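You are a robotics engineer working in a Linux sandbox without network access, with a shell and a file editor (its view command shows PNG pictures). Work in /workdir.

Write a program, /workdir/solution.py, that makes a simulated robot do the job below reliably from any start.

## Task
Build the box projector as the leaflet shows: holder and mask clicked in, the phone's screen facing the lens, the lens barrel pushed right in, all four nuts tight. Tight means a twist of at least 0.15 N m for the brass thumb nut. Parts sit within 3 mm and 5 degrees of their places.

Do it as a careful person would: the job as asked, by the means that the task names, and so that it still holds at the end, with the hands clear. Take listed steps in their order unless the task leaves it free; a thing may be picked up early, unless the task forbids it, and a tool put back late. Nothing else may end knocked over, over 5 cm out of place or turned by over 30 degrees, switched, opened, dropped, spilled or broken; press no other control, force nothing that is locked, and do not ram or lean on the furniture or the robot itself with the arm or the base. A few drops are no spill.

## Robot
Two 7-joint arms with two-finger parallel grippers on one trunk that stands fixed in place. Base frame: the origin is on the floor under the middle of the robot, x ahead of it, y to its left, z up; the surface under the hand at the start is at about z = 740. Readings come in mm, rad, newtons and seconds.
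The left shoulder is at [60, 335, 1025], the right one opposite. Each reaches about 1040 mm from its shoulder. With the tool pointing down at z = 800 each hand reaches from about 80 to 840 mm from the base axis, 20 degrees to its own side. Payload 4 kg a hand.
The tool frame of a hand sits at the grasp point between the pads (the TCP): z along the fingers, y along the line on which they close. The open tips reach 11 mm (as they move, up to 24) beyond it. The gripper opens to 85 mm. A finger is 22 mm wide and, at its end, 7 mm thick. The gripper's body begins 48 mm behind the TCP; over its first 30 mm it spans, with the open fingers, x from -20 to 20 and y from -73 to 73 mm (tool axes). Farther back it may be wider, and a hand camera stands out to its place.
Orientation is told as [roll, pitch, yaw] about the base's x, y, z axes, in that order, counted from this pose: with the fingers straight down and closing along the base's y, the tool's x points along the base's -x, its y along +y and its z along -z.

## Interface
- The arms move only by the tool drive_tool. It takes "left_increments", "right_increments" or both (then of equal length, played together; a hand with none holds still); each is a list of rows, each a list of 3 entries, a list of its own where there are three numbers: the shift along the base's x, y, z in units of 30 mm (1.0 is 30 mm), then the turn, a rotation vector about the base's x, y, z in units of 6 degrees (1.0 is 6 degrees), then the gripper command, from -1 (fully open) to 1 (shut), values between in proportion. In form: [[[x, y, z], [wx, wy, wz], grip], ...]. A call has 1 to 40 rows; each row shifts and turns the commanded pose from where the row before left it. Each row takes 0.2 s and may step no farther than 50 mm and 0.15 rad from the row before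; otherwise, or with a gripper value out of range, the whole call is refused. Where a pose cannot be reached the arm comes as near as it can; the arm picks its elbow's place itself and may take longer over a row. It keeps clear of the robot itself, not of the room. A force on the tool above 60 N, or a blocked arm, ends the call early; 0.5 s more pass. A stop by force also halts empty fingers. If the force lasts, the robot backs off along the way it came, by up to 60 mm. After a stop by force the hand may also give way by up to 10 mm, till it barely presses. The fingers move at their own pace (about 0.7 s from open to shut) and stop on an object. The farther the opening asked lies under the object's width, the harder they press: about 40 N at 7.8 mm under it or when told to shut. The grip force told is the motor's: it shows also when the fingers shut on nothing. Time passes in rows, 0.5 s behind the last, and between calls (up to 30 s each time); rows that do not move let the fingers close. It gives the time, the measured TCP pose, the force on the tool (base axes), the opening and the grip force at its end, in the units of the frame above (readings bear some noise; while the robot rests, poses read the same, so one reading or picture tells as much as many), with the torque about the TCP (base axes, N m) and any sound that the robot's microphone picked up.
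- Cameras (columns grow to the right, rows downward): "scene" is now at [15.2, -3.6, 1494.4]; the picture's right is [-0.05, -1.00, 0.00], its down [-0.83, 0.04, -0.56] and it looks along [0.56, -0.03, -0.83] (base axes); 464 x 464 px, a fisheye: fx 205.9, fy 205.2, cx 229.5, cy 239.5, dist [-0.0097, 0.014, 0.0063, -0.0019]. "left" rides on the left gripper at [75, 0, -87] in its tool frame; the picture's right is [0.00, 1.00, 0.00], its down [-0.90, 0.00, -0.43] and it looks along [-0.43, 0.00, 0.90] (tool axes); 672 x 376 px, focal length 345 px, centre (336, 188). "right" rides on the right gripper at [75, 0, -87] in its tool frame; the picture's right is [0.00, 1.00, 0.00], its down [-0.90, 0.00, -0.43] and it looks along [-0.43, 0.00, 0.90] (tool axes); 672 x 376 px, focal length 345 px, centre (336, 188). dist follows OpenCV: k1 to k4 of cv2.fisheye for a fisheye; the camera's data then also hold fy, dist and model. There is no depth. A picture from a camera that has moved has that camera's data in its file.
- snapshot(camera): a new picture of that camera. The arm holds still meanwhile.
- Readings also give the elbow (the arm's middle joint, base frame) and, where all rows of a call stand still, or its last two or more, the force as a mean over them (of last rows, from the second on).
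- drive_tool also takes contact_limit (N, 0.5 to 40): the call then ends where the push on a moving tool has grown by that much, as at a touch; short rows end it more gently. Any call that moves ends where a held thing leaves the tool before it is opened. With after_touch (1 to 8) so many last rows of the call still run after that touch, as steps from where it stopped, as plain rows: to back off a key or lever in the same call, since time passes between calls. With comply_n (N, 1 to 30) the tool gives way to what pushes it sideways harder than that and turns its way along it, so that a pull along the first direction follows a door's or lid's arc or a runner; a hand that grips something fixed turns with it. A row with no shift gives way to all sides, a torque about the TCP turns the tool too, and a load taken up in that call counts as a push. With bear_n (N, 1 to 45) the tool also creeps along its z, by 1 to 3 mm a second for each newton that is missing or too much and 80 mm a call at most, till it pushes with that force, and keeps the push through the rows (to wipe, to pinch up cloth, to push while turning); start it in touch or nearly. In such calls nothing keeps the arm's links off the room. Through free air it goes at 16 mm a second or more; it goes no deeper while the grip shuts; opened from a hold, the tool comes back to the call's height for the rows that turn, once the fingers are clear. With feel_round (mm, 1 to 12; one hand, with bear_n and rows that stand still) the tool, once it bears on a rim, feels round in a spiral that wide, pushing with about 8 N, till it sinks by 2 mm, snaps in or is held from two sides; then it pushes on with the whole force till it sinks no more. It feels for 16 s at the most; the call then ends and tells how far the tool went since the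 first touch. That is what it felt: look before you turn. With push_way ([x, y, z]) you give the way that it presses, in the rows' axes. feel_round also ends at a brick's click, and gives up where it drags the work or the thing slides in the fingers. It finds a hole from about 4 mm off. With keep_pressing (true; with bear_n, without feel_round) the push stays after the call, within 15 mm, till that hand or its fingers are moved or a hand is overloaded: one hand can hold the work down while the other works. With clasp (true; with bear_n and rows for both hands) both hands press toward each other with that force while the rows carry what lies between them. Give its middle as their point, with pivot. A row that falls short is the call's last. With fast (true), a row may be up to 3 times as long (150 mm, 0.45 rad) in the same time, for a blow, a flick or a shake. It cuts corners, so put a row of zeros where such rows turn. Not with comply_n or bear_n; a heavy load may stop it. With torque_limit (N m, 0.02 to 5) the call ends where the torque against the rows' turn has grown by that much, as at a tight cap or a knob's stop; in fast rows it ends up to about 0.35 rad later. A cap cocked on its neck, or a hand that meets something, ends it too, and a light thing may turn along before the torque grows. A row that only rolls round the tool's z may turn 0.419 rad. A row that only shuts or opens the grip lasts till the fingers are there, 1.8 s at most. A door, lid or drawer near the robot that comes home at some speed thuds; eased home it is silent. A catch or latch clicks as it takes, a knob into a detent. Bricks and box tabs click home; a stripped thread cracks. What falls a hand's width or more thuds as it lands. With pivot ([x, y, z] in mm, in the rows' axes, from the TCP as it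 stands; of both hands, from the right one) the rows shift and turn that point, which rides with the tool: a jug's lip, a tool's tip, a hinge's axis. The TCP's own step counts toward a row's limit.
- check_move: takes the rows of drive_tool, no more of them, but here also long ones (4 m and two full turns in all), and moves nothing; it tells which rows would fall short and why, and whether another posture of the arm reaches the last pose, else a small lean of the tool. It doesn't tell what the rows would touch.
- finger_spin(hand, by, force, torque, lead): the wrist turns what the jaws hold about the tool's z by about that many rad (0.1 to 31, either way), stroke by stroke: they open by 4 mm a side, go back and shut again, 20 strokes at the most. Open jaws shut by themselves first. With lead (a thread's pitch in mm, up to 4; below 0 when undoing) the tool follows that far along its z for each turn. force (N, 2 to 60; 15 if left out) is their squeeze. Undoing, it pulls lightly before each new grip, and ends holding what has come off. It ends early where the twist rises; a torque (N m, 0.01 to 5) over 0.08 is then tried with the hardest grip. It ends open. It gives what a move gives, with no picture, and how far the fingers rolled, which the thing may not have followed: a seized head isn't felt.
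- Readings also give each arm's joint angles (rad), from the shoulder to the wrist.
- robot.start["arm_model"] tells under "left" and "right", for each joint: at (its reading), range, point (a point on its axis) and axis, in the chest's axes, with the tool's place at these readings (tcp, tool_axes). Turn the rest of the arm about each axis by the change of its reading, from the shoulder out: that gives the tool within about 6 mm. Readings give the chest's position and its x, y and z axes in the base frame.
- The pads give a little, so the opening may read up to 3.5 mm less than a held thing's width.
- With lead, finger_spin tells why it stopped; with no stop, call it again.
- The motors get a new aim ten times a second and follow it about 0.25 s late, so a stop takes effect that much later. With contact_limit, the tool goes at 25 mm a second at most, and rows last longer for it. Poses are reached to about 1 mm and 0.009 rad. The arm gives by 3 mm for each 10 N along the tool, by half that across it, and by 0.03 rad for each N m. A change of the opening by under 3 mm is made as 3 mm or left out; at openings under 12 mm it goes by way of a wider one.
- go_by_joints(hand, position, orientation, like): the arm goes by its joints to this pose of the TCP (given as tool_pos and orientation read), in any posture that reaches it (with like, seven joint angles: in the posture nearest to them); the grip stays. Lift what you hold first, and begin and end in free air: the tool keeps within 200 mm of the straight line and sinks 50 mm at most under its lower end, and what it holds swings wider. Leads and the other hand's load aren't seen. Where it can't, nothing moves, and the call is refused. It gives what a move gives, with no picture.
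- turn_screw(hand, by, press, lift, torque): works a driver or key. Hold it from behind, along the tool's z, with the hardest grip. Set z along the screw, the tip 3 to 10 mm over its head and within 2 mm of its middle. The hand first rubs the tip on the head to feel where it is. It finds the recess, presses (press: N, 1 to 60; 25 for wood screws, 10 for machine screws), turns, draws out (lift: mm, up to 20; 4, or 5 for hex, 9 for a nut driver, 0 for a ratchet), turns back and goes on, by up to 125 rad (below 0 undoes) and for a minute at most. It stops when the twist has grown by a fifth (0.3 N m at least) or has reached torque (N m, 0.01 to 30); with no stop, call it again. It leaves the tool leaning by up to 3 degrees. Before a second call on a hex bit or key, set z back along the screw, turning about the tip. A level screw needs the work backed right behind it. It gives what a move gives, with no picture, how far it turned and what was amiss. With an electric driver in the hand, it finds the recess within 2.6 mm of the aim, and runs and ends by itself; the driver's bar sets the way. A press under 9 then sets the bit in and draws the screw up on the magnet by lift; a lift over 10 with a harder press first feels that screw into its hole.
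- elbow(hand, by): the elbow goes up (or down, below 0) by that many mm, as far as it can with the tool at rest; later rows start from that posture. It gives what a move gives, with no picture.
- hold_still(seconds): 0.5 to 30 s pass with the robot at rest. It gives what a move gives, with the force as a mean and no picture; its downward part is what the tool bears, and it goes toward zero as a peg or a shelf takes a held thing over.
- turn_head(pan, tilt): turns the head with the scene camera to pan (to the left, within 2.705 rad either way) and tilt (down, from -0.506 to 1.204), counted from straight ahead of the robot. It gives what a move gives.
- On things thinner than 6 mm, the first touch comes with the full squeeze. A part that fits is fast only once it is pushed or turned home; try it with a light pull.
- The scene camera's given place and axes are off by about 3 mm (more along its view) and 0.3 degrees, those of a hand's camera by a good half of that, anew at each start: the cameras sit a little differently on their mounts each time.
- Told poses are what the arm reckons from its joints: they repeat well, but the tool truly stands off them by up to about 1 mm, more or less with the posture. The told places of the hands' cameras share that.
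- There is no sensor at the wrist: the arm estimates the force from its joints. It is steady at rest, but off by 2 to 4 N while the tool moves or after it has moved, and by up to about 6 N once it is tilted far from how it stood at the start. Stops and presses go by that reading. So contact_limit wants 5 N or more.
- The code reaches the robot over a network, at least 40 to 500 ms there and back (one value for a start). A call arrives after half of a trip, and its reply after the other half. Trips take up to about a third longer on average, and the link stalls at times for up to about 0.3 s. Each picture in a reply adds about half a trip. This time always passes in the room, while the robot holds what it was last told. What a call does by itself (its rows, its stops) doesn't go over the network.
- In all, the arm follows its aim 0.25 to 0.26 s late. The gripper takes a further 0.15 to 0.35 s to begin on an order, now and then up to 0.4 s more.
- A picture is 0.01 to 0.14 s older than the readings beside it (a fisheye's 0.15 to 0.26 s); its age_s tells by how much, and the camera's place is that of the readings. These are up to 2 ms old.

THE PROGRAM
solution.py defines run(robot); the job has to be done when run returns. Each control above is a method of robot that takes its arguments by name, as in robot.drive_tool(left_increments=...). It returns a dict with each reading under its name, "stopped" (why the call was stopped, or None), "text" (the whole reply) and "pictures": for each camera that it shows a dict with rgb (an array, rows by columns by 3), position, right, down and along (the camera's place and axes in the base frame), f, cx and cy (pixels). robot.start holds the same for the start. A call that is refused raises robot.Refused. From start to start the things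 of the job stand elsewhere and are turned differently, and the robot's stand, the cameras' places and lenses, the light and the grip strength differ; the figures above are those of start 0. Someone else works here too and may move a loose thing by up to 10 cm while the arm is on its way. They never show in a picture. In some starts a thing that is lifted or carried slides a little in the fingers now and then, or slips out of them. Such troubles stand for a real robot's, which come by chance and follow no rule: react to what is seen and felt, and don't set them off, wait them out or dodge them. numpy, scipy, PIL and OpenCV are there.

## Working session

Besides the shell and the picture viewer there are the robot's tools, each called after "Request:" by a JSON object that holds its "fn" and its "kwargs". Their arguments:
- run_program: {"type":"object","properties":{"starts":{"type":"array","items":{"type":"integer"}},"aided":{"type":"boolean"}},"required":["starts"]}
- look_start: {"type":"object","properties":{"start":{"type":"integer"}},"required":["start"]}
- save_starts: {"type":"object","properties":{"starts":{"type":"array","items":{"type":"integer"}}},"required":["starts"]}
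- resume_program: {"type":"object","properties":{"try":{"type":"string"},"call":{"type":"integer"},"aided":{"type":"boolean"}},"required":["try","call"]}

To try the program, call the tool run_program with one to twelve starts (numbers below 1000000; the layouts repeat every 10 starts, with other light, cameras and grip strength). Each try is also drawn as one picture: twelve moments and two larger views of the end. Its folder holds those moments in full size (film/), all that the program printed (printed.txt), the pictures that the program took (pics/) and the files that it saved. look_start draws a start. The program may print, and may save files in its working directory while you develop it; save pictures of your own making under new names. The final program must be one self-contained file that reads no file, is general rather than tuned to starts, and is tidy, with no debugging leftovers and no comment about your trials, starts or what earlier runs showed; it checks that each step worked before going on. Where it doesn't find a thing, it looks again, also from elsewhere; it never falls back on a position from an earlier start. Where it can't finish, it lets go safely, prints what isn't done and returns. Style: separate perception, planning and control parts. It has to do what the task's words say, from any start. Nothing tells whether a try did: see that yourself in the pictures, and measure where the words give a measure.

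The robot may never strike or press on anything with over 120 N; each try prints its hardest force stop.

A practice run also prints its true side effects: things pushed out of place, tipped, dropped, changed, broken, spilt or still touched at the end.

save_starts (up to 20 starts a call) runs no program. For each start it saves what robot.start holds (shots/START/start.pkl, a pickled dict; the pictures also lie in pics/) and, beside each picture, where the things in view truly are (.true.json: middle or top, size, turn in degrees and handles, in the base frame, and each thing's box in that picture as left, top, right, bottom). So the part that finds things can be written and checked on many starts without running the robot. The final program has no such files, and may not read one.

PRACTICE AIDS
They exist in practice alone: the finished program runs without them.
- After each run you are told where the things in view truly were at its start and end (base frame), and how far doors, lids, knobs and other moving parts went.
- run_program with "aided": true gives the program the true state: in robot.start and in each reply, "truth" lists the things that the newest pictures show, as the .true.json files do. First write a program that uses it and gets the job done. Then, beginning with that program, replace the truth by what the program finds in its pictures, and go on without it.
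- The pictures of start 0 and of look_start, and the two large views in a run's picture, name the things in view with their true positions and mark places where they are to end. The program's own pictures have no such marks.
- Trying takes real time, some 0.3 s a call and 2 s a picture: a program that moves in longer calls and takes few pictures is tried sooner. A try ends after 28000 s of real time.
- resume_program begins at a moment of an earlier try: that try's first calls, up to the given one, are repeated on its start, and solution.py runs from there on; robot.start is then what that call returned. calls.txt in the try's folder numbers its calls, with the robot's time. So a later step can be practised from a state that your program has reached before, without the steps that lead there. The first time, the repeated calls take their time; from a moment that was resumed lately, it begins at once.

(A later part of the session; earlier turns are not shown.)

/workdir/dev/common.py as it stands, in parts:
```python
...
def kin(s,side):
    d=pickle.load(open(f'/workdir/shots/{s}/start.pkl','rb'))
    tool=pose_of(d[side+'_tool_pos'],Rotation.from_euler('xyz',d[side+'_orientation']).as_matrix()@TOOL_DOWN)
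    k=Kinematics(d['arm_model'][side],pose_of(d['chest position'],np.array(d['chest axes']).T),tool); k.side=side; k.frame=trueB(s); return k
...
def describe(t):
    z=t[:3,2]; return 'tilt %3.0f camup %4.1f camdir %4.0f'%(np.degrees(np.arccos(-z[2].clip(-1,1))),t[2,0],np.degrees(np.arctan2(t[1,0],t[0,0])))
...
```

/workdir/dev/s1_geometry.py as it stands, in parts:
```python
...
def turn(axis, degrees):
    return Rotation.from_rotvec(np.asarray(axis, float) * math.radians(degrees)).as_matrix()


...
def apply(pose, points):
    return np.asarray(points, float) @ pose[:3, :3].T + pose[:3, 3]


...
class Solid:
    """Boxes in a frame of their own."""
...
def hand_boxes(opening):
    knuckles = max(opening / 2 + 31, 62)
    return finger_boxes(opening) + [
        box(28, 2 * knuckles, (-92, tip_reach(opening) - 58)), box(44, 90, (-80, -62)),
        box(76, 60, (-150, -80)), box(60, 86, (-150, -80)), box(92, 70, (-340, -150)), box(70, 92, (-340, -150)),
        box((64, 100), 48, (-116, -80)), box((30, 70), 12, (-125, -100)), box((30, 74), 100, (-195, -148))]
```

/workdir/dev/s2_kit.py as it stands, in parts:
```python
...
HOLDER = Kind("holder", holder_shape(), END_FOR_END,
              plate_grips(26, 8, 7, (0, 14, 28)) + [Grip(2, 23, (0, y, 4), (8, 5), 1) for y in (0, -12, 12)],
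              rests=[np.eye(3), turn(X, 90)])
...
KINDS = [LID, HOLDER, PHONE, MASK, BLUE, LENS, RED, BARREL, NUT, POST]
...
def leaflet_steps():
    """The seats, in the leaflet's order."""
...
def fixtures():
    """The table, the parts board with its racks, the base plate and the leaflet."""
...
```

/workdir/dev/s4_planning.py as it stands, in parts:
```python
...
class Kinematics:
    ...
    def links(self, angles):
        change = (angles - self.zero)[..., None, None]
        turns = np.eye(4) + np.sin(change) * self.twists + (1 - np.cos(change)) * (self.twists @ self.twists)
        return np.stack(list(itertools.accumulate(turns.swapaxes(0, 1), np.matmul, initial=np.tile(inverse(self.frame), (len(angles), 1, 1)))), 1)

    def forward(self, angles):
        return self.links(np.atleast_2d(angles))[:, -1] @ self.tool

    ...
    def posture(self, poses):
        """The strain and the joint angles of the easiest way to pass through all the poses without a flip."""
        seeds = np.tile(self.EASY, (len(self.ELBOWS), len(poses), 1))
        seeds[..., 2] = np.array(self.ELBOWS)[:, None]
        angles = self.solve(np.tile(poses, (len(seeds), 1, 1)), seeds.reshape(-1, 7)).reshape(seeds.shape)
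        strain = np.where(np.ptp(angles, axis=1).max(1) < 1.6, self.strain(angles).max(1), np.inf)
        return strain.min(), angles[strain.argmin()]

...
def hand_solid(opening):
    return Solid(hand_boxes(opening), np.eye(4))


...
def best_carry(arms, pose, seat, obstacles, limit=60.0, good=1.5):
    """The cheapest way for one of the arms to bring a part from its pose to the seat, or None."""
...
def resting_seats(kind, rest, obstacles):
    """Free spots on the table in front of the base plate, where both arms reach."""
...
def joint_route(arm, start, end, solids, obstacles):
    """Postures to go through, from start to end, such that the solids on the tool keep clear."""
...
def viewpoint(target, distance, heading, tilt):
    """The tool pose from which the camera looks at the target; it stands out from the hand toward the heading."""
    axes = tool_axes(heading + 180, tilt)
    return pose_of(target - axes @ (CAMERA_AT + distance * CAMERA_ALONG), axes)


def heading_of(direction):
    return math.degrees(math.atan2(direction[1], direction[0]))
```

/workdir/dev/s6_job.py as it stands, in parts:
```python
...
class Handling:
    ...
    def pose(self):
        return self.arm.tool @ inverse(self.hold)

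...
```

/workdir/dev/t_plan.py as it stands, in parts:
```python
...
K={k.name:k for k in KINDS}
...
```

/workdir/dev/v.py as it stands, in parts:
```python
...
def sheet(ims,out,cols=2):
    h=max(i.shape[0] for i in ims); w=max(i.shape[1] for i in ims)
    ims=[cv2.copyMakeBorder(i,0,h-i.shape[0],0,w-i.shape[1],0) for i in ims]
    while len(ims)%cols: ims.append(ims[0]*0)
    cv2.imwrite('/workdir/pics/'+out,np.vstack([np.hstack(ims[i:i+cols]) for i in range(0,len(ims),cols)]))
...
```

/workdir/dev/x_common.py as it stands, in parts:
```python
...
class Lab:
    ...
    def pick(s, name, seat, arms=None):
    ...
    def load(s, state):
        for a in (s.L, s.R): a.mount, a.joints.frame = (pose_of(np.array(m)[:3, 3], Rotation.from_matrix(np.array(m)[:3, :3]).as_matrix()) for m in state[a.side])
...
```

```bash
cd /workdir; for r in 011 012 013; do echo == $r; grep -i "push\|probe\|back\|held at\|released\|snap" runs/${r}_start0/log.txt | grep -v '\] *\. ' | sed 's/\[ */[/g; s/  */ /g; s/ \]/]/g' | cut -c1-150 | head -70; done
```

```text
== 011
[47 130] held at [-0.13 -0.39 14.07 -0.06 0.05 0.] [-62.13 -0.39 21.57] truth (array([-62., 0., 22.]), 90.0, 0)
[51 136] PROBE [2 0 0] from [2.27 0.22 11.17] part [2.67 0.45 7.76 -0.23 0.05 0.] F [-0.2 -0.61 7.7] aim-tool [-0.55 0.7 -2.77]
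[56 143] PROBE [1.3 0. 0.] from [1.47 0.22 10.27] part [0.7 0.37 6.37 0.06 0.22 0.03] F [-1.3 -0.21 4.4] aim-tool [-0.35 -0.5 -1.37]
[61 150] PROBE [0.6 0. 0.] from [0.47 -0.18 10.97] part [0.97 0.47 6.47 0.06 0.05 0.] F [-0.6 -0.51 4.5] aim-tool [-0.45 0.4 -1.47]
[66 156] PROBE [0 2 0] from [-0.03 2.02 11.07] part [-0.13 2.37 7.57 0.06 0.05 0.] F [-0.4 -3.41 7.6] aim-tool [-0.35 -0.11 -2.57]
[71 163] PROBE [0. 1.3 0.] from [-0.03 1.92 10.77] part [-0.03 1.27 6.87 0.06 0.05 0.] F [0.6 -2.6 4.4] aim-tool [0.05 -0.01 -1.87]
[76 170] PROBE [0. 0.6 0.] from [-0.03 0.82 11.07] part [0.07 0.87 6.57 0.06 0.05 0.] F [-0.2 -0.91 5.9] aim-tool [-0.25 0.09 -1.57]
[81 176] PROBE [-1.3 0. 0.] from [-0.93 -0.28 10.57] part [0.02 0.47 6.47 0.06 -0.07 -0.01] F [1.7 -1.3 3.9] aim-tool [-0.45 1.3 -1.47]
[86 183] PROBE [0. -1.3 0.] from [-0.02 -1.28 10.97] part [0.07 -0.43 6.77 0.06 0.05 0.] F [-0.5 -0.91 4.1] aim-tool [-0.85 0.1 -1.77]
[91 190] PROBE [0 0 0] from [-0.13 -0.38 11.07] part [-0.03 0.17 6.47 0.06 0.05 0.12] F [-1.6 -2.21 5.] aim-tool [-0.15 -0. -1.47]
[96 194] held at [-0.01 0.08 11.1 -0.13 0.06 -0.07] [-62.01 0.08 18.6] truth (array([-62., 0., 19.]), 90.0, 0)
[99 199] push 6.0 part [-0.01 0.33 7. -0.01 0.06 0.05] F [-0.1 -2. 3.4] aim-tool [-0.34 0.02 -1.]
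[101 202] push 4.0 part [0.29 0.33 6.2 -0.01 0.06 0.05] F [-0.5 -2.61 5.4] aim-tool [-0.34 0.32 -2.2]
[103 204] push 2.0 part [0.19 0.04 5.6 -0.01 0.06 0.05] F [-1.1 -3.41 8.7] aim-tool [-0.05 0.22 -3.6]
[105 207] push 0.0 part [0.24 0.14 5.3 -0.01 0.17 -0.05] F [-1.5 -4.11 11.1] aim-tool [-0.15 0.32 -5.3]
[107 210] push -2.0 part [0.24 0.24 4. -0.01 0.17 -0.05] F [-2.1 -4.81 12.89] aim-tool [-0.25 0.32 -6.]
[109 212] push -4.0 part [0.34 0.34 3.5 -0.01 0.17 -0.05] F [-2.8 -5.42 15.89] aim-tool [-0.35 0.42 -7.5]
[111 215] push -6.0 part [0.49 0.69 -0.39 0.1 0.06 -0.07] F [-0.9 -1.91 11.7] aim-tool [-0.65 0.52 -5.6]
[113 217] push -8.0 part [0.49 0.79 -0.39 0.1 0.06 -0.07] F [-1.4 -3.32 13.9] aim-tool [-0.76 0.52 -7.6]
[114 218] back part [0.39 0.14 -0.3 -0.01 0.06 0.05] F [0.5 0.2 2.7] aim-tool [-0.15 0.42 0.3]
[119 226] released truth (array([-62., 0., 8.]), 90.0, 0)
[136 259] held at [-2.22 3.13 18.55 0.06 2.36 0.07] [-64.22 3.13 53.55] truth (array([-63., -1., 56.]), 126.0, 90)
[139 267] push 0.0 part [-0.77 0.45 -0.13 -0.1 -0.02 0.06] F [0.2 -0.6 -0.2] aim-tool [-0.51 -0.76 0.09]
[141 270] push -3.0 part [-0.77 1.16 -1.36 0.07 -0.02 0.06] F [0.6 -0.2 2.7] aim-tool [-1.11 -0.76 -1.61]
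[143 272] push 0.0 part [-0.41 0.27 -0.38 -0.21 0.03 0.08] F [-0.6 0.1 -0.7] aim-tool [-0.41 -0.36 0.29]
[148 280] released truth (array([-61., -3., 36.]), 56.0, 90)
[168 324] held at [0.25 -1.49 14.44 0.18 0.04 -0.03] [12.25 -1.49 46.44] truth (array([13., -1., 46.]), -90.0, 1)
[172 330] PROBE [2 0 0] from [2.24 -0.28 10.84] part [1.64 0.56 8.63 0.46 0.04 -0.03] F [0.1 -0.51 5.6] aim-tool [-0.17 -0.32 -3.65]
[177 337] PROBE [1.3 0. 0.] from [1.54 0.61 10.94] part [0.75 -0.03 4.34 0.12 0.27 0.08] F [-2.1 -0.3 -0.5] aim-tool [0.13 -0.32 0.65]
[182 344] PROBE [0.6 0. 0.] from [0.74 0.31 11.04] part [0.24 0.02 4.64 0.18 0.04 -0.03] F [-0.8 1.4 0.4] aim-tool [0.13 -0.32 0.35]
[187 350] PROBE [0 2 0] from [0.14 2.01 10.64] part [-0.86 2.56 8.94 0.46 0.04 -0.03] F [0.7 -0.11 6.2] aim-tool [-0.17 -0.83 -3.95]
[192 357] PROBE [0. 1.3 0.] from [-0.06 1.41 10.94] part [-0.86 1.86 8.84 0.46 0.04 -0.03] F [0.5 -0.01 7.] aim-tool [-0.17 -0.83 -3.85]
[197 365] PROBE [0. 0.6 0.] from [-0.26 0.71 10.94] part [0.14 0.68 5.15 -0.23 0.04 -0.03] F [0. -1.5 0.6] aim-tool [-0.27 0.17 -0.15]
[202 371] PROBE [-1.3 0. 0.] from [-0.86 0.91 11.54] part [-0.56 0.72 4.64 0.06 -0.08 0.09] F [0.5 0.8 -1.6] aim-tool [-0.67 0.68 0.35]
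[207 379] PROBE [0. -1.3 0.] from [-0.05 -1.39 10.24] part [-0.45 -1.18 8.45 -0.05 0.04 -0.03] F [1. 1.69 6.3] aim-tool [-0.17 -0.42 -3.44]
[212 386] PROBE [0 0 0] from [0.24 -0.29 10.44] part [-0.06 0.12 4.34 0.18 0.04 -0.03] F [0.3 0.2 -1.2] aim-tool [0.03 -0.02 0.65]
[217 390] held at [0.19 -0.46 9.98 -0.22 0.09 -0.1] [12.19 -0.46 41.98] truth (array([13., 1., 42.]), -90.0, 1)
[220 395] push 6.0 part [-0.11 -0.46 5.78 -0.22 0.09 -0.1] F [-1.1 -0.3 -0.6] aim-tool [0.27 -0.03 0.22]
[222 398] push 4.0 part [0.09 -0.26 3.78 -0.22 0.09 -0.1] F [-1.1 -0.2 0.] aim-tool [0.07 0.17 0.22]
[224 400] push 2.0 part [-0.02 -0.16 1.38 -0.22 0.09 -0.1] F [-0.5 1.2 0.1] aim-tool [-0.04 0.07 0.62]
[226 403] push 0.0 part [-0.22 -0.06 1.18 -0.22 0.09 -0.1] F [0. 0.9 3.5] aim-tool [-0.14 -0.13 -1.18]
[228 405] push -2.0 part [-0.32 0.04 1.08 -0.22 0.09 -0.1] F [0.3 0.5 5.] aim-tool [-0.24 -0.23 -3.08]
[230 408] push -4.0 part [-0.61 0.04 0.98 -0.22 -0.02 0.01] F [0.81 -0.11 7.9] aim-tool [-0.24 -0.64 -4.98]
[232 410] push -6.0 part [-0.71 0.04 0.98 -0.22 0.21 0.01] F [0.61 -0.61 10.4] aim-tool [-0.24 -0.54 -6.98]
[234 413] push -8.0 part [-0.81 0.14 0.88 -0.22 0.21 0.01] F [1.01 -1.11 13.2] aim-tool [-0.35 -0.64 -8.88]
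[235 414] back part [-0.61 0.04 1.08 -0.22 0.21 0.01] F [-0.9 0.9 3.3] aim-tool [-0.24 -0.43 -1.08]
[240 421] released truth (array([12., 1., 33.]), -90.0, 0)
== 012
[38 484] held at [-0.56 -0.82 97.27 -0.28 0.35 -0.56] [97.44 69.18 133.27] truth (array([98., 70., 133.]), 180.0, 0)
[42 490] PROBE [2.5 0. 0.] from [2.75 0.35 94.19] part [3.14 0.54 91.2 0.36 -0.1 -0.04] F [-0.29 -0.7 8.3] aim-tool [-0.28 0.56 -5.18]
[47 498] PROBE [1.8 0. 0.] from [2.15 0.05 94.19] part [1.84 0.24 90.8 0.36 -0.1 -0.04] F [-0.89 -1.7 6.9] aim-tool [0.02 -0.04 -4.78]
[52 504] PROBE [1.2 0. 0.] from [0.95 0.35 94.29] part [0.61 0.19 86.78 0.01 0.06 -0.01] F [-1. 0.4 -0.4] aim-tool [-0.18 -0.54 -0.78]
[57 512] PROBE [0. 1.8 0.] from [-0.08 1.89 94.89] part [0.36 2.27 90.99 0.13 0.01 -0.02] F [0.21 -2. 5.1] aim-tool [-0.38 0.36 -4.99]
[62 519] PROBE [0 0 0] from [-0.18 -0.71 94.28] part [0.22 -0.01 87.18 0.01 0.06 -0.07] F [1. -0.2 1.6] aim-tool [0.02 0.26 -1.18]
[68 531] push -4.0 part [0.13 -0.05 0.98 -0.1 0.18 -0.06] F [-0.69 -2. 8.] aim-tool [-0.02 0.25 -4.98]
[70 534] push 0.0 part [0.12 -0.07 0.98 0.01 0.06 -0.07] F [0.01 -0.7 5.] aim-tool [0.08 0.16 -0.98]
[75 541] released truth (array([99., 71., 37.]), -180.0, 0)
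[92 568] held at [-0.26 0.55 96.82 -0.03 -0.05 0.21] [-98.26 70.55 132.82] truth (array([-98., 71., 133.]), 0.0, 0)
[97 580] push -4.0 part [0.54 0.27 0.81 -0.03 -0.05 -0.31] F [2.01 -2.5 10.] aim-tool [-0.29 0.49 -4.82]
[99 583] push 0.0 part [0.44 0.27 0.81 -0.03 -0.05 -0.31] F [2.41 -1.5 5.5] aim-tool [-0.29 0.4 -0.82]
[104 590] released truth (array([-98., 71., 37.]), 0.0, 0)
[121 618] held at [-0.75 -0.35 96.39 -0.09 0.03 0.23] [97.25 -70.35 132.39] truth (array([98., -70., 133.]), 0.0, 0)
[126 630] push -4.0 part [-0.02 0.19 0.89 -0.09 0.14 -0.23] F [-0.99 -0.1 10.2] aim-tool [-0.25 0.08 -4.89]
[128 633] push 0.0 part [-0.24 0.18 0.89 -0.09 0.03 -0.23] F [0.1 0.8 3.7] aim-tool [-0.25 -0.22 -0.89]
[133 640] released truth (array([98., -69., 37.]), 0.0, 0)
[150 673] held at [2.18 1.24 11.74 -0.04 -3.17 0.16] [2.18 -157.91 30.74] truth (array([2., -158., 31.]), 90.0, 177)
[156 684] released truth (array([1., -158., 19.]), 90.0, 180)
[174 714] held at [-0.41 -0.64 97.51 0.03 -0.05 -0.13] [-98.41 -70.64 133.51] truth (array([-98., -70., 134.]), 90.0, 180)
[179 726] push -4.0 part [0.22 0.47 0.21 -0.09 0.07 0.27] F [-1.29 -3.1 9.7] aim-tool [-0.53 0.26 -4.21]
[181 728] push 0.0 part [0.26 0.61 0.21 -0.03 0.01 0.27] F [-0.6 -1.8 3.9] aim-tool [-0.63 0.26 -0.21]
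[186 735] released truth (array([-97., -69., 37.]), 91.0, 180)
[206 777] held at [-3.78 -1.43 83.99 -0.29 0.03 0.46] [-3.78 68.57 121.99] truth (array([-3., 70., 122.]), -90.0, 1)
[210 784] PROBE [3 0 0] from [2.75 -0.1 78.18] part [0.97 -0.17 68.61 -0.18 0.55 -0.08] F [-2.3 0.3 -0.6] aim-tool [0.03 -1.64 0.3]
[215 791] PROBE [2 0 0] from [1.22 -0.51 78.65] part [1.03 0.2 69.75 -0.07 0.32 -0.11] F [-0.9 1.69 0.9] aim-tool [-0.27 -0.74 -0.8]
[220 800] PROBE [0. 2.5 0.] from [-0.56 1.68 79.48] part [-1.05 2.67 77.73 0.1 -0.14 -0.16] F [2.18 0.37 10.6] aim-tool [-0.16 -1.14 -8.71]
[225 807] PROBE [0. 1.5 0.] from [-1.06 1.68 79.38] part [-0.85 1.85 77.53 0.21 -0.14 -0.19] F [0.89 0.08 7.4] aim-tool [-0.26 -0.94 -8.5]
[234 824] released truth (array([-1., 71., 38.]), -90.0, 0)
[251 850] held at [-8.42 0.42 84.05 0.31 2.3 0.02] [-8.42 -69.58 122.05] truth (array([-8., -69., 123.]), -90.0, 1)
[259 867] released truth (array([-0., -70., 38.]), -90.0, 0)
[276 895] held at [-0.51 -0.34 81.81 -0.12 -0.17 -0.2] [97.49 -0.34 119.81] truth (array([98., 1., 120.]), 180.0, 0)
[284 912] released truth (array([99., 2., 38.]), 180.0, 0)
[301 946] held at [0.46 0.07 86.4 0.37 0.13 -0.39] [-97.54 0.07 124.4] truth (array([-97., 15., 124.]), 180.0, 1)
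[309 958] released truth (array([-100., 6., 72.]), -179.0, 49)
== 013
[18 941] held at [0.94 1.1 84.1 -0.3 -0.28 -0.07] [-97.06 1.1 122.1] truth (array([-97., 2., 122.]), -180.0, 0)
[26 958] released truth (array([-98., 1., 38.]), -180.0, 0)
[43 989] held at [44.24 -0.9 0.36 -0.12 0.02 -0.1] [139.24 -0.9 38.36] truth (array([140., 0., 39.]), 0.0, 90)
[47 997] PROBE [0. 2.5 0.] from [37.34 3.23 0.06] part [31.76 2.83 -0.5 -0.01 -0.1 -0.36] F [5.1 2.11 -0.59] aim-tool [-0.15 2.74 0.46]
[52 1004] PROBE [0. 1.5 0.] from [36.84 1.69 -0.04] part [29.84 1.68 -0.15 -0.12 0.02 -0.1] F [1.1 0.4 -0.4] aim-tool [-0.15 0.84 0.16]
[57 1011] PROBE [0. 0. 2.5] from [37.84 0.38 2.26] part [31.75 0.45 2.42 -0.12 -0.04 -0.04] F [3. 0.4 0.1] aim-tool [-0.45 2.74 0.06]
[62 1018] PROBE [0. 0. 1.5] from [37.54 -0.08 2.15] part [31.55 0.35 1.32 -0.12 -0.04 -0.04] F [4.4 0.31 -0.19] aim-tool [-0.35 2.54 0.16]
[67 1025] PROBE [0. 0. -1.5] from [38.34 0.33 -1.34] part [30.34 0.42 -1.95 -0.01 0.02 -0.13] F [0.9 1.7 0.41] aim-tool [-0.36 1.35 0.46]
[72 1032] PROBE [0 0 0] from [37.84 0.39 -0.14] part [30.44 0.32 0.05 -0.01 0.02 -0.13] F [2.7 1.71 -1.49] aim-tool [-0.25 1.45 -0.04]
[76 1038] push 30.0 part [30.94 0.32 0.35 -0.01 0.02 -0.13] F [1.8 0.71 -0.9] aim-tool [-0.25 0.95 -0.34]
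[78 1041] push 24.0 part [24.94 0.71 -0.46 -0.01 0.02 -0.13] F [1.8 2.2 -0.69] aim-tool [-0.65 0.95 0.47]
[80 1044] push 18.0 part [19.24 0. -0.27 -0.01 0.02 -0.13] F [2.6 2.2 -0.19] aim-tool [0.06 1.25 0.28]
[82 1047] push 12.0 part [13.64 0.59 -0.37 -0.01 0.02 -0.13] F [3.2 1.1 0.61] aim-tool [-0.53 1.65 0.38]
[84 1050] push 6.0 part [7.14 0.24 0.12 -0.12 0.02 -0.1] F [1.7 1.41 -0.89] aim-tool [-0.22 1.15 -0.11]
[86 1053] push 2.0 part [3.84 0.48 -0.38 -0.01 0.02 -0.13] F [0.8 0.8 -0.8] aim-tool [-0.41 1.85 0.39]
[88 1056] push -2.0 part [-0.96 0.43 -0.09 -0.12 0.02 -0.1] F [0.6 1.71 -1.89] aim-tool [-0.41 1.05 0.1]
[90 1059] push -6.0 part [-1.77 0.67 -0.58 -0.01 -0.38 -0.13] F [5.3 1.11 -0.99] aim-tool [-0.6 4.15 0.4]
[92 1062] push -10.0 part [-2.14 0.53 -0.67 -0.12 -0.56 -0.1] F [9.9 -0.09 0.51] aim-tool [-0.5 7.74 0.41]
[94 1065] push -14.0 part [-3.51 0.87 -1.12 -0.17 -0.67 -0.2] F [13.5 -0.28 1.21] aim-tool [-0.79 10.34 0.81]
[95 1066] back part [-2.71 0.47 -1.12 -0.17 -0.67 -0.2] F [0.8 1.01 -1.4] aim-tool [0.4 0.8 0.]
[98 1067] held at [-0.19 0.78 -0.85 -0.17 0.2 -0.3] [94.81 0.78 37.15] truth (array([93., 1., 38.]), 0.0, 90)
[103 1076] released truth (array([94., 1., 37.]), 0.0, 90)
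[123 1118] held at [-1.43 -0.76 17.71 0.02 -0.38 -0.08] [-1.43 -0.76 106.71] truth (array([-4., 0., 107.]), -90.0, 1)
[127 1125] PROBE [2.5 0. 0.] from [2.56 0.09 13.02] part [2.76 0.21 9.82 0.19 0.13 -0.19] F [-0. -0.5 7.5] aim-tool [-0.13 0.32 -3.82]
[132 1132] PROBE [1.5 0. 0.] from [1.16 -0.14 12.52] part [1.46 0.26 5.82 0.08 0.13 -0.08] F [-0.1 -1.1 0.5] aim-tool [-0.22 0.02 0.18]
[137 1139] PROBE [0. 1.5 0.] from [0.26 1.56 12.62] part [0.36 1.7 9.92 0.19 0.13 -0.08] F [0.9 -1.2 3.9] aim-tool [-0.12 0.42 -3.92]
[145 1151] released truth (array([-2., 1., 89.]), -90.0, 0)
[162 1177] held at [-1.24 -0.19 13.52 0.05 0.07 0.22] [-99.24 -70.19 101.52] truth (array([-101., -70., 102.]), -114.0, 0)
[166 1184] PROBE [2 0 0] from [2.26 -0.19 9.32] part [1.06 0.23 4.72 0.1 0.32 0.34] F [-2.9 -2.2 8.7] aim-tool [-0.19 -0.82 -2.72]
[171 1192] PROBE [1.3 0. 0.] from [0.95 0.13 8.42] part [1.2 0.24 4.72 0.13 0.21 0.22] F [-0.2 -1. 7.3] aim-tool [-0.18 -0.02 -2.72]
[176 1198] PROBE [0. 1.3 0.] from [0.15 0.93 8.62] part [0.38 1.21 5.11 0.3 0.02 0.22] F [-0.3 -1.4 8.] aim-tool [0.22 0.38 -3.12]
[181 1205] PROBE [0 0 0] from [0.15 0.43 8.62] part [0.25 0.03 4.82 0.11 0.08 0.22] F [0.2 -1.09 7.6] aim-tool [0.02 0.28 -2.82]
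[210 1422] held at [0.46 -1.45 12.57 -0.94 0.14 -0.28] [-97.54 68.55 100.57] truth (array([-99., 70., 102.]), 102.0, 1)
```

```bash
cd /workdir; dev/lg 014 105 236 246 | cut -c1-330; echo; for s in 101 102 104 105 108; do echo == $s; dev/lg 014 $s | grep "TROUBLE\|CARRY\|stopped in" | grep -v "touch\|contact" | cut -c1-140 | awk '{c[$3" "$4" "$5" "$6" "$7" "$8]++} END{for(k in c) print c[k], k}' | sort -rn | head -8; dev/lg 014 $s | grep "sight" | awk '{gsub(/[][]/," "); if (($6)^2+($7)^2+($8)^2>2.5 || ($9)^2+($10)^2+($11)^2>3) print}' | cut -c1-120; done
```

```text
[236 398] . drive l {'contact_limit': 10} [781.5, 303.6, 817.7] F [-0.1, -0.7, -0.7] T [0.01, -0.07, 0.09] o 50.0 q [-0.04 1.38 -0.89 0.25 0.87 1.61 1.48] 
[238 400] . look l v083
[238 400] approach holder [-0.74 0.94 -1.11 -5.43 0.25 0.08] q 0.76 517 TRUE-fit [0.7 -0.1 -0.1] yaw -3.0 tilt 5
[239 402] . drive l {'contact_limit': 8.0} [782.1, 304.2, 789.3] F [-0.4, -1.2, -0.6] T [0.24, -0.2, 0.23] o 50.0 q [-0.04 1.41 -0.88 0.25 0.86 1.57 1.48] 
[240 404] . drive l [782.8, 304.2, 790.3] F [-0.9, -1.3, -1.3] T [0.21, -0.26, 0.17] o 26.9 q [-0.04 1.42 -0.88 0.23 0.86 1.58 1.49] 
[241 405] . drive l {'contact_limit': 20} [784.7, 303.8, 813.6] F [-0.4, -0.3, -1.6] T [-0.07, -0.21, 0.15] o 26.9 q [0.02 1.44 -0.87 0.06 0.86 1.68 1.56] 
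[242 406] . drive l [776.2, 303.8, 875.1] F [0.1, -0.7, -0.5] T [0.1, -0.03, 0.11] o 26.9 q [0.03 1.36 -0.85 0.02 0.85 1.77 1.57] ['left hand out of reach, approached as far as the arm can: row 4 (row 4: joint 4 at its end (1 is at the shoulder); short by 21.0 mm and 0.0 rad)']
[242 406] TROUBLE the arm did not get there
[244 410] . drive l {'contact_limit': 20} [774.6, 304.3, 893.5] F [0.1, -0.5, -0.8] T [0.07, -0.03, -0.06] o 26.9 q [0.03 1.33 -0.85 0.02 0.84 1.79 1.58] ['left hand out of reach, approached as far as the arm can: row 5 (row 5: joint 4 at its end (1 is at the shoulder); short by 6.0 mm and 0.0 rad)']
[245 412] . go_by l dq 0.01 [758.8, 304.0, 917.3] F [0.6, -0.6, -0.6] T [0.01, -0.07, 0.06] o 26.9 q [-0.18 1.15 -0.99 0.6 0.89 1.54 1.31] 
[246 417] . drive l {'contact_limit': 10} [780.2, 303.7, 801.4] F [-0.8, -1.1, -0.7] T [0.02, -0.32, 0.1] o 26.9 q [-0.17 1.3 -0.92 0.61 0.91 1.37 1.31] 

== 101
4 TROUBLE no way to bring a
3 TROUBLE the holder lies otherwise than
1 TROUBLE the holder is no longer
1 TROUBLE the arm did not get
1 CARRY holder right [614.57 -315.49 -7.3]
1 CARRY holder right [611.54 -67.67 -0.55]
1 CARRY holder right [610.11 -74.34 -0.85]
1 CARRY holder right [605.29 -70.11 -1.52]
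== 102
5 TROUBLE the holder does not go
1 CARRY holder left [-75.97 150.92 5.57]
1 CARRY holder left [-75.85 151.27 5.21]
1 CARRY holder left [-75.71 151.37 5.43]
1 CARRY holder left [-75.64 150.87 5.41]
1 CARRY holder left [-74.9 149.63 4.55]
 88 270  sight holder slid  -0.3 -0.37 -1.94 -3.46 0.57 -0.22  off  -0.45 0.12 20.03 -3.61 0.92 0.05  q 0.84 412 TRUE-fi
 116 305  sight holder slid  0.12 -0.38 -2.28 -3.64 -0.03 -0.24  off  -0.66 0.39 17.92 -3.63 -0.09 -0.08  q 0.82 419 TRU
 412 751  sight holder slid  0.12 -0.64 -4.46 -7.24 0.26 -0.36  off  0.04 -1.47 16.38 -7.59 0.08 -0.29  q 0.79 415 TRUE-
== 104
2 TROUBLE the holder does not go
1 CARRY holder left [-35.98 181.15 3.09]
1 CARRY holder left [-34.79 181.11 3.17]
 249 530  sight holder slid  0.02 -0.02 -2.87 -3.09 0.36 -0.03  off  -0.21 0.03 18.37 -3.07 0.38 -0.28  q 0.80 413 TRUE-
== 105
5 TROUBLE the holder does not go
3 TROUBLE the holder lies otherwise than
1 TROUBLE the arm did not get
1 CARRY holder left [-148.93 171.96 3.61]
1 CARRY holder left [-148.91 171.07 5.15]
1 CARRY holder left [-148.74 171.8 5.18]
1 CARRY holder left [-148.71 173.51 5.29]
1 CARRY holder left [-148.44 171.87 4.84]
 267 463  sight holder slid  -0.69 0.73 1.76 0.58 -1.53 -0.13  off  -0.32 0.3 22.37 0.56 -1.68 -0.34  q 0.75 429 TRUE-fi
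 598 844  sight holder slid  -1.23 0.75 0.75 -0.02 -1.78 0.09  off  -0.57 1.35 21.73 0.16 -1.3 -0.41  q 0.64 443 TRUE-fi
 602 848  sight holder slid  0.25 0.11 -0.08 -0.07 -1.76 -0.15  off  0.34 0.15 19.56 -0.14 -1.86 0.14  q 0.66 444 TRUE-f
 770 1050  sight holder slid  -0.57 0.1 0.33 0.32 -1.71 -0.3  off  0.06 0.33 22.02 0.1 -1.1 -0.14  q 0.63 441 TRUE-fit  
== 108
8 TROUBLE go_by_joints was refused: it found
1 CARRY holder right [1.05 -163.98 26.14]
1 CARRY holder right [1.02 -164.16 26.45]
1 CARRY holder right [0.92 -164.43 27.22]
1 CARRY holder right [0.86 -163.44 26.37]
1 CARRY holder right [0.43 -164.07 26.28]
1 CARRY holder right [0.39 -164.01 26.46]
1 CARRY holder right [-0.36 -163.88 26.66]
```

```bash
cd /workdir; dev/lg 014 108 86 110 | cut -c1-300; cat runs/014_start101/printed.txt | head -30
```

```text
[86 232] . drive l [441.1, 242.0, 823.7] F [-1.7, -2.9, -0.6] T [0.01, 0.04, 0.23] o 38.8 q [-1.04 1.36 -0.83 1.82 -0.35 0.9 2.34] 
[86 232] CARRY holder right [0.92 -164.43 27.22] -> [-62. 0. 7.3]
[87 235] . drive l [441.3, 310.4, 891.6] F [-0.9, -1.3, -1.2] T [-0.02, 0.06, 0.13] o 38.8 q [-1.13 1.21 -0.84 1.74 -0.36 1.15 2.26] 
[88 237] . drive l [440.6, 310.1, 892.0] F [-0.9, -1.3, -1.2] T [0.01, 0.1, 0.08] o 85.3 q [-1.14 1.21 -0.84 1.74 -0.36 1.15 2.26] 
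[89 248] . go_by l dq 0.06 [535.5, 379.5, 973.3] F [-0.9, -1.2, -1.6] T [0.03, -0.28, -0.02] o 85.3 q [-0.85 0.59 -0.54 1.61 -0.42 1.09 -1.29] 
[90 249] . drive r [535.5, -69.4, 973.6] F [-0.9, 0.8, -0.2] T [-0.15, -0.11, -0.11] o 50.3 q [-0.21 0.49 -0.57 1.78 -0.51 0.61 -1.77] 
[91 253] . go_by r dq 0.04 [357.6, -50.1, 936.5] F [0.9, -1.0, 1.2] T [0.16, 0.34, -0.31] o 50.3 q [0.48 0.54 -0.55 1.62 0.37 1.28 -1.98] 
[92 257] . go_by r dq 0.03 [362.4, 154.7, 895.8] F [-2.2, -3.0, 2.7] T [0.31, 0.32, 0.34] o 50.3 q [1.15 0.92 -0.57 1.7 1.55 1.48 -2.51] 
[93 260] . drive r {'contact_limit': 10} [362.4, 154.3, 819.2] F [-3.1, -2.8, 1.6] T [0.36, -0.01, 0.36] o 50.3 q [1.18 1.07 -0.52 1.69 1.63 1.46 -2.65] 
[95 262] . look r v022
[95 262] approach holder [0.67 0.34 -0.65 0.06 0. 1.] q 0.89 207 TRUE-fit [-0.5 -0.9 -0.3] yaw -89.0 tilt 90
[96 264] . drive r {'contact_limit': 10} [399.7, 152.2, 797.4] F [-3.0, -3.1, 2.9] T [0.17, 0.22, 0.22] o 50.0 q [1.12 1.11 -0.48 1.69 1.72 1.39 -2.65] 
[98 266] . look r v023
[98 266] approach holder [0.76 0.07 -0.95 0.12 -0.02 0.95] q 0.89 414 TRUE-fit [-0.6 -0.7 -0.] yaw -89.0 tilt 90
[99 268] . drive r {'contact_limit': 8.0} [423.2, 152.9, 782.7] F [-3.1, -3.2, 3.5] T [0.16, 0.19, 0.41] o 50.0 q [1.09 1.14 -0.45 1.67 1.76 1.36 -2.66] 
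[100 270] . drive r [422.9, 153.3, 782.8] F [-2.9, -2.9, 2.7] T [0.3, -0.01, 0.41] o 25.8 q [1.09 1.14 -0.45 1.67 1.76 1.36 -2.66] 
[101 271] . drive r {'contact_limit': 20} [423.1, 153.3, 807.0] F [-2.5, -2.0, 2.3] T [0.12, 0.18, 0.1] o 25.8 q [1.09 1.09 -0.46 1.68 1.73 1.36 -2.62] 
[102 273] . drive r [423.3, 153.4, 918.0] F [-1.3, -3.1, 1.0] T [0.28, 0.04, 0.39] o 25.8 q [1.04 0.87 -0.54 1.68 1.61 1.38 -2.41] 
[102 273] TROUBLE go_by_joints was refused: it found no way there; nothing moved
[104 275] . drive r {'contact_limit': 20} [423.1, 153.6, 918.5] F [-1.4, -3.1, 2.0] T [0.36, 0.22, 0.27] o 25.8 q [1.04 0.87 -0.54 1.68 1.61 1.38 -2.41] 
[105 276] . go_by r dq 0.03 [422.9, 154.6, 918.3] F [-1.6, -1.8, 1.5] T [0.42, 0.2, 0.2] o 25.8 q [1.03 0.89 -0.57 1.66 1.6 1.41 -2.39] 
[106 281] . drive r {'contact_limit': 10} [423.0, 153.9, 793.3] F [-2.0, -3.1, 4.1] T [0.35, 0.41, 0.29] o 25.8 q [1.08 1.13 -0.48 1.65 1.74 1.39 -2.63] 
[107 284] . drive r {'contact_limit': 6} [423.3, 154.4, 782.6] F [-3.9, -3.5, 3.5] T [0.47, 0.02, 0.32] o 25.8 q [1.09 1.15 -0.47 1.64 1.75 1.39 -2.65] ['stopped in row 11 (right hand): the force on the tool change']
[108 285] . drive r [423.3, 154.4, 782.6] F [-3.9, -3.4, 2.8] T [0.49, 0.02, 0.32] o 50.0 q [1.09 1.15 -0.47 1.64 1.75 1.39 -2.65] 
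[109 287] . drive r [362.2, 154.8, 818.2] F [-1.4, -1.7, 2.9] T [0.07, 0.39, 0.02] o 50.0 q [1.18 1.08 -0.52 1.69 1.64 1.47 -2.66] 
[110 290] . drive r [301.4, 155.5, 895.9] F [-2.7, -4.3, 0.5] T [0.33, -0.02, 0.56] o 50.0 q [1.25 0.94 -0.61 1.7 1.49 1.57 -2.58] 
[110 290] CARRY holder right [1.05 -163.98 26.14] -> [-62. 0. 7.3]
Trying again: the arm did not get there.
Trying again: no way to bring a holder to its place.
Trying again: no way to bring a holder to its place.
Trying again: no way to bring a holder to its place.
Trying again: the holder lies otherwise than it seemed.
Trying again: the holder lies otherwise than it seemed.
Trying again: the holder is no longer in its place.
Trying again: the holder lies otherwise than it seemed.
Trying again: no way to bring a holder to its place.
Stopped: the holder could not be fitted. Not done: holder, phone, mask, post, post, post, post, blue panel, blue panel, lens panel, plain red panel, lens barrel, lid, nut, nut, nut, nut.
```

```bash
cd /workdir; for s in 101 102 104 105 108; do tail -1 runs/014_start$s/log.txt; ls runs/014_start$s/*.pkl | wc -l; done; du -sh runs; df -h /workdir | tail -1; tail -5 /tmp/mon.txt; pgrep -af "mon" | head
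```

```text
[250 764] END real 2088.864270925522
67
[881 1434] END real 2277.844403743744
331
[394 747] END real 1558.925431728363
145
[927 1229] END real 2118.750633955002
337
[253 546] END real 1358.6071174144745
38
1.4G	runs
/dev/vda        252G  2.9G   79G   4% /
Mem:            3984         331        3330          13         550        3653
 06:39:00 up  2:55,  0 users,  load average: 0.04, 0.36, 1.15
  RSS %CPU CMD
11592  0.2 /process_api --firecracker-init --addr 0.0.0.0:2024 --max-ws-buffer-size 32768 --block-lo
2457 [kdamond.0]
```

```bash
cd /workdir/dev; cat > t_v.py <<'E'
import sys; from common import *
run=sys.argv[1]; ns=[int(a) for a in sys.argv[2:]]
sheet([bgr(load(run,'v%03d'%n)) for n in ns],'v.png',2)
for n in ns[:1]:
    for t in load(run,'v%03d'%n)['truth'] or []: print(t['name'],t['centre'],t['yaw'],t['tilt'])
E
python t_v.py 014_start101 22 24 25 26 | grep -i holder
```

```text
teal phone holder [723.0, 186.0, 763.0] -8.0 45
```

View /workdir/pics/v.png

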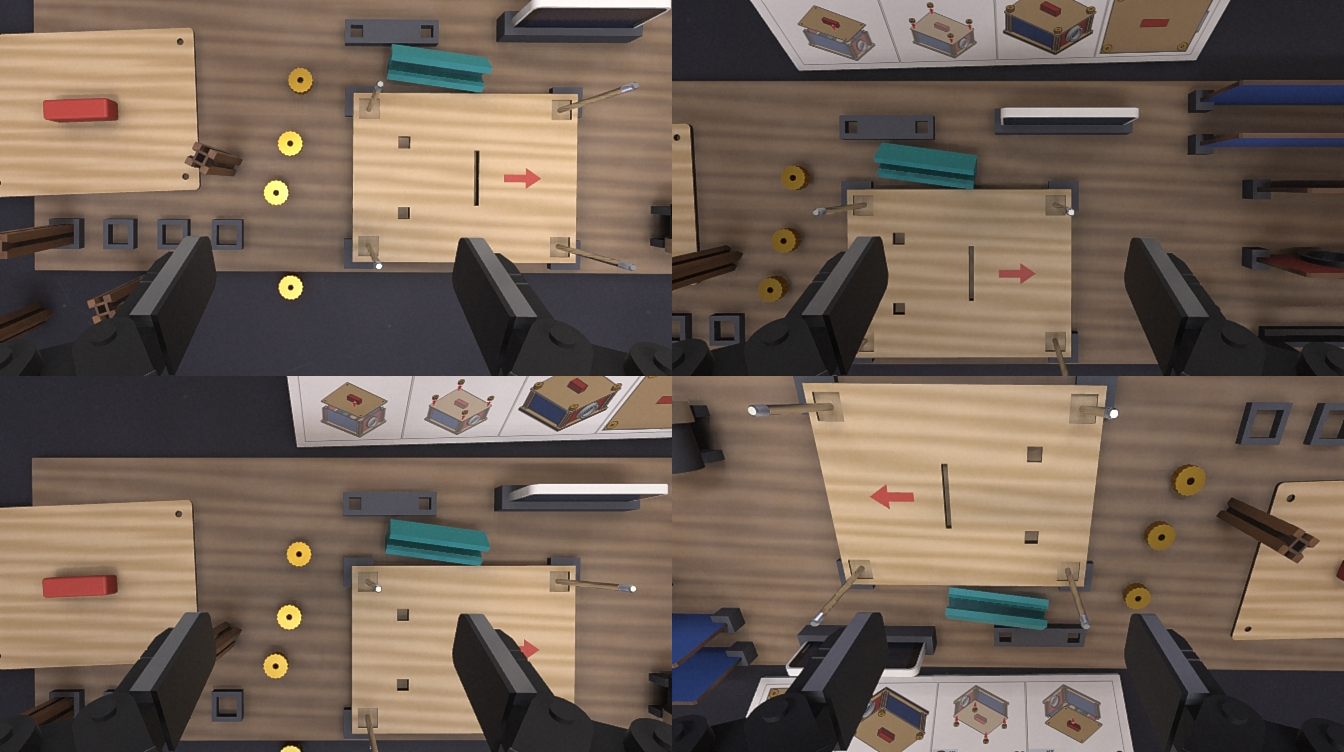

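```bash
cd /workdir/dev; cat t_plan.py | head -30; cat > t_x.py <<'E'
from common import *
L,R=kin(8,'left'),kin(8,'right')
def wp(s): return viewpoint(60*Z,390,heading_of((s*330,-110)),-38)
L.partner=[Solid(hand_boxes(85),wp(1))]; R.partner=[Solid(hand_boxes(85),wp(-1))]
F=pickle.load(open('found8.pkl','rb')); K={k.name:k for k in KINDS}
obs=fixtures()+[Solid(K[k].shape.boxes,p) for k,p in F if k!='holder']
seat=leaflet_steps()[0]
for stop in resting_seats(HOLDER,turn(X,90),obs)[:4]:
  c=best_carry([R],stop.pose,seat,obs)
  if c is None: print(None); continue
  print(stop.pose[:3,3],c.cost)
  s,a=R.posture(np.array(c.pick.empty[::-1]+c.pick.laden[1:])); print(a[-1],describe(c.pick.laden[0]))
  s,b=R.posture(np.array(c.place.laden[::-1]+c.place.empty[1:])); print(b[0],describe(c.place.laden[0]))
  q0=np.array([1.04,.87,-.54,1.68,1.61,1.38,-2.41])
  for q in joint_route(R,q0,b[0],[hand_solid(26)],obs): print('  stop',q,R.forward(q)[0,:3,3])
  def pts(k,q):
    l=k.links(np.atleast_2d(q)); return np.array([apply(l[0,j],k.points[j]) for j in (1,3,5)]+[k.forward(q)[0,:3,3]])
  print(pts(R,q0),pts(R,b[0]),pts(L,np.array([-.85,.59,-.54,1.61,-.42,1.09,-1.29])),sep='\n')
print(R.limits)
E
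python t_x.py
```

```text
from common import *
import time,sys
K={k.name:k for k in KINDS}
for s in map(int,sys.argv[1:]):
    arms=[kin(s,'left'),kin(s,'right')]
    for a,x in zip(arms,(330,-330)): a.partner=[Solid(hand_boxes(85),viewpoint(60*Z,390,heading_of((x,-110)),-38))]
    parts=[[K[k],p,False] for k,p in pickle.load(open('found%d.pkl'%s,'rb'))]
    tp=true_parts(s)
    for p in parts:
        if p[0] in (NUT,POST) and 0.05<abs(p[1][2,2])<.999: p[1]=min((q for k,q in tp if k is p[0]),key=lambda q:apart(q,p[1])[0])
    fx=fixtures()
    print('== layout',s)
    for seat in leaflet_steps():
        for it in range(4):
            t0=time.time()
            loose=[p for p in parts if p[0] is seat.kind and not p[2]]
            obs=lambda me: fx+[Solid(p[0].shape.boxes,p[1]) for p in parts if p is not me]
            cs=[(best_carry(arms,p[1],seat,obs(p)),p) for p in loose]; cs=[c for c in cs if c[0]]
            if not cs:
                for p in loose:
                    c=plan_carry(arms,p[1],seat,obs(p))
                    if c: cs=[(c,p)]; break
            if not cs: print('\n',seat.kind.name,'NO PLAN',loose[0][1][:3,3],time.time()-t0); pickle.dump([(k.name,p,d) for k,p,d in parts],open('/tmp/noplan%d.pkl'%s,'wb')); loose[0][1]=seat.pose; loose[0][2]=True; break
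            c,p=min(cs,key=lambda c:c[0].cost)
            print('%s %s %.0f%s'%(seat.kind.name[:5],c.arm.side[0],c.cost,'' if c.seat is seat else ' VIA'),end=', ')
            p[1]=c.place.pose
            if c.seat is seat: p[2]=True; break
    print()
[   0.   -165.23   27.  ] 16.197464230182042
[ 1.02  0.9  -0.6   1.67  1.63  1.43 -2.4 ] tilt  60 camup  0.9 camdir   90
[ 0.78  1.12 -0.6   0.65  1.03  1.26  1.91] tilt  30 camup -0.5 camdir  -90
  stop [ 0.78  1.12 -0.6   0.65  1.03  1.26  1.91] [-61.95   5.59 152.32]
[[ 487.84 -545.49  263.8 ]
 [ 212.74 -382.94  537.64]
 [   4.15 -453.19  312.96]
 [   1.73 -185.08  157.77]]
[[ 488.93 -546.35  263.8 ]
 [ 223.94 -277.5   449.81]
 [ -61.8  -149.37  420.58]
 [ -61.95    5.59  152.32]]
[[-178.41 -554.13  263.8 ]
 [-352.88 -402.18  615.29]
 [-403.5  -135.2   457.1 ]
 [-223.34  -74.23  213.06]]
[   0.   -165.23   27.  ] 15.212140150190496
[-0.26  1.31 -1.4   1.88  1.39  0.28 -0.02] tilt  60 camup  0.9 camdir  180
[ 0.78  1.12 -0.6   0.65  1.03  1.26  1.91] tilt  30 camup -0.5 camdir  -90
  stop [ 0.78  1.12 -0.6   0.65  1.03  1.26  1.91] [-61.95   5.59 152.32]
[[ 487.84 -545.49  263.8 ]
 [ 212.74 -382.94  537.64]
 [   4.15 -453.19  312.96]
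 [   1.73 -185.08  157.77]]
[[ 488.93 -546.35  263.8 ]
 [ 223.94 -277.5   449.81]
 [ -61.8  -149.37  420.58]
 [ -61.95    5.59  152.32]]
[[-178.41 -554.13  263.8 ]
 [-352.88 -402.18  615.29]
 [-403.5  -135.2   457.1 ]
 [-223.34  -74.23  213.06]]
[   0.   -165.23   27.  ] 19.61474690183511
[ 0.56  0.7  -0.6   2.22 -0.52 -0.9   0.56] tilt  60 camup  0.9 camdir  135
[ 0.78  1.12 -0.6   0.65  1.03  1.26  1.91] tilt  30 camup -0.5 camdir  -90
  stop [ 0.78  1.12 -0.6   0.65  1.03  1.26  1.91] [-61.95   5.59 152.32]
[[ 487.84 -545.49  263.8 ]
 [ 212.74 -382.94  537.64]
 [   4.15 -453.19  312.96]
 [   1.73 -185.08  157.77]]
[[ 488.93 -546.35  263.8 ]
 [ 223.94 -277.5   449.81]
 [ -61.8  -149.37  420.58]
 [ -61.95    5.59  152.32]]
[[-178.41 -554.13  263.8 ]
 [-352.88 -402.18  615.29]
 [-403.5  -135.2   457.1 ]
 [-223.34  -74.23  213.06]]
None
[[-3.05  3.05]
 [-2.2   2.2 ]
 [-3.05  3.05]
 [ 0.03  2.53]
 [-3.05  3.05]
 [-2.04  2.04]
 [-3.05  3.05]]
```

```bash
cd /workdir; pkill -f "mon.txt"; dev/lg 014 105 255 2000 | grep "approach\|TROUBLE\|CARRY\|detected" | cut -c1-170 | head -40; dev/lg 014 102 | grep -B3 "met something" | cut -c1-250 | tail -5; cat runs/014_start102/printed.txt | tail -2 | cut -c1-200; cat dev/t_det.py
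```

```text
[255 431] approach holder [-0.11 4.05 -0.76 0.2 -0.1 -0.85] q 0.63 230 TRUE-fit [1.4 -3.2 -0.] yaw -4.0 tilt 5
[258 438] approach holder [0.54 4.03 -2.04 -0.01 -0.14 -0.97] q 0.57 456 TRUE-fit [0.8 -3.2 1.3] yaw -4.0 tilt 5
[404 591] TROUBLE the holder does not go in
[412 616] CARRY holder left [-148.74 171.8 5.18] -> [-62. 0. 7.3]
[417 622] approach holder [0.32 4.15 -2.75 0.16 -0.02 -0.64] q 0.63 229 TRUE-fit [0.6 -3.3 0.7] yaw -4.0 tilt 5
[420 628] approach holder [0.35 4.3 -3.61 -0.06 -0.14 -0.64] q 0.62 457 TRUE-fit [0.6 -3.4 1.6] yaw -4.0 tilt 5
[566 774] TROUBLE the holder does not go in
[574 800] CARRY holder left [-148.91 171.07 5.15] -> [-62. 0. 7.3]
[579 805] approach holder [-0.02 0.9 -1.54 -10.1 0.78 -0.49] q 0.75 258 TRUE-fit [0.1 -0.3 -0.4] yaw -3.0 tilt 5
[579 805] TROUBLE the holder lies otherwise than it seemed
[581 811] CARRY holder left [-148.93 171.96 3.61] -> [-62. 0. 7.3]
[586 817] approach holder [-0.22 0.17 -0.04 -0.1 -0.1 -0.04] q 0.79 267 TRUE-fit [0.4 -0.5 -0.4] yaw -3.0 tilt 5
[589 821] approach holder [-0.15 0.09 -0.09 -0.04 -0. -0.02] q 0.71 520 TRUE-fit [0.3 -0.4 -0.4] yaw -3.0 tilt 5
[735 970] TROUBLE the holder does not go in
[743 995] CARRY holder left [-148.44 171.87 4.84] -> [-62. 0. 7.3]
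[748 1001] approach holder [-0.1 3.96 -2.15 0.26 0.03 -0.66] q 0.66 229 TRUE-fit [0.8 -3.2 0.5] yaw -4.0 tilt 5
[751 1008] approach holder [0.4 1.24 -1.04 -9.8 1.05 -0.82] q 0.74 514 TRUE-fit [0.3 -0.4 -0.6] yaw -4.0 tilt 5
[751 1008] TROUBLE the holder lies otherwise than it seemed
[753 1016] CARRY holder left [-148.04 173.11 3.8] -> [-62. 0. 7.3]
[758 1023] approach holder [-0.01 -0.18 -0.1 -0.1 0. -0.06] q 0.80 261 TRUE-fit [0.3 -0.3 -0.5] yaw -4.0 tilt 5
[761 1027] approach holder [0.15 -0.24 0.09 -0.21 -0. -0.06] q 0.73 534 TRUE-fit [0.1 -0.2 -0.7] yaw -4.0 tilt 5
[907 1174] TROUBLE the holder does not go in
[915 1200] CARRY holder left [-148.71 173.51 5.29] -> [-62. 0. 7.3]
[920 1206] approach holder [0.35 3.78 -2.17 -0.05 0.4 -0.62] q 0.61 229 TRUE-fit [0.6 -3.6 0.] yaw -5.0 tilt 5
[923 1211] approach holder [0.64 1.44 -1.55 -9.15 0.98 -0.7] q 0.67 517 TRUE-fit [0.3 -1.3 -0.6] yaw -5.0 tilt 5
[923 1211] TROUBLE the holder lies otherwise than it seemed
Trying again: the holder does not go in.
Stopped: the holder met something on its way down. Not done: holder, phone, mask, post, post, post, post, blue panel, blue panel, lens panel, plain red panel, lens barrel, lid, nut, nut, nut, nut.
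from common import *
import time,sys
import common
common.note=lambda *a:print(*a,end=' | ') if VERB else None
VERB=0
def views_of(s,names,side):
    w=wood_colour([vw(s,side[0].upper()+'c%d'%i,side=side) for i in range(4)])
    vs=[vw(s,n,side=side) for n in names]
    for v in vs: v.wood=w
    return vs
if __name__=='__main__':
  for s in map(int,sys.argv[1:]):
    vs=views_of(s,['Ls0','Ls1','Ls2','Ls3'],'left'); tp=true_parts(s); fx=fixtures()
    rs=views_of(s,['Rs0','Rs1','Rs2','Rc0','Rc1','Rc2','Rc3'],'right')
    scr=[fx['racks'],fx['base'],fx['table'],fx['leaflet']]
    print('== layout',s); res=[]
    for k,p in tp:
        if k.racks:
            o=scr+[Solid(kk.shape.boxes,pp) for kk,pp in tp if kk.racks and pp is not p]
            f=settle(k,p,rs,o); print(k.name[:5],'q%.2f c%.2f n%d'%(f.quality,colour_share(k.shape,f.pose,rs,o),f.count),end=' | '); res.append((k.name,f.pose))
            if k is PHONE: print('flipped %.2f'%settle(k,turned(p,turn(Z,180)),rs,o).quality,end=' | ')
    print()
    scr+=[Solid(k.shape.boxes,p) for k,p in tp if k.racks]
    for k in (LID,HOLDER,NUT,POST):
        t0=time.time(); out=detect(k,k.count,vs,scr,box((-520,200),(-330,230),0))
        print(k.name,'%.1fs'%(time.time()-t0),' '.join('[d%.1f up%.2f]'%(min(np.linalg.norm(p[:3,3]-f[:3,3]) for kk,p in tp if kk is k),f[2,2]) for f in out),end=' | ')
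        scr+=[Solid(k.shape.boxes,f) for f in out]; res+=[(k.name,f) for f in out]
    print(); pickle.dump(res,open('/workdir/dev/found%d.pkl'%s,'wb'))
    import glob
    for st in glob.glob('/workdir/shots/*%d/start.pkl'%s):
        d=pickle.load(open(st,'rb'))
        for side in ('left','right'):
            t0=time.time(); p=d['pictures'][side]; b=find_base(View(p,camera_pose(p)@inverse(on_tool(s,side)),on_tool(s,side),85),761)
            print('base',side,None if b is None else difference(b,trueB(s)),'%.0fs'%(time.time()-t0),end=' | ')
    print()
```

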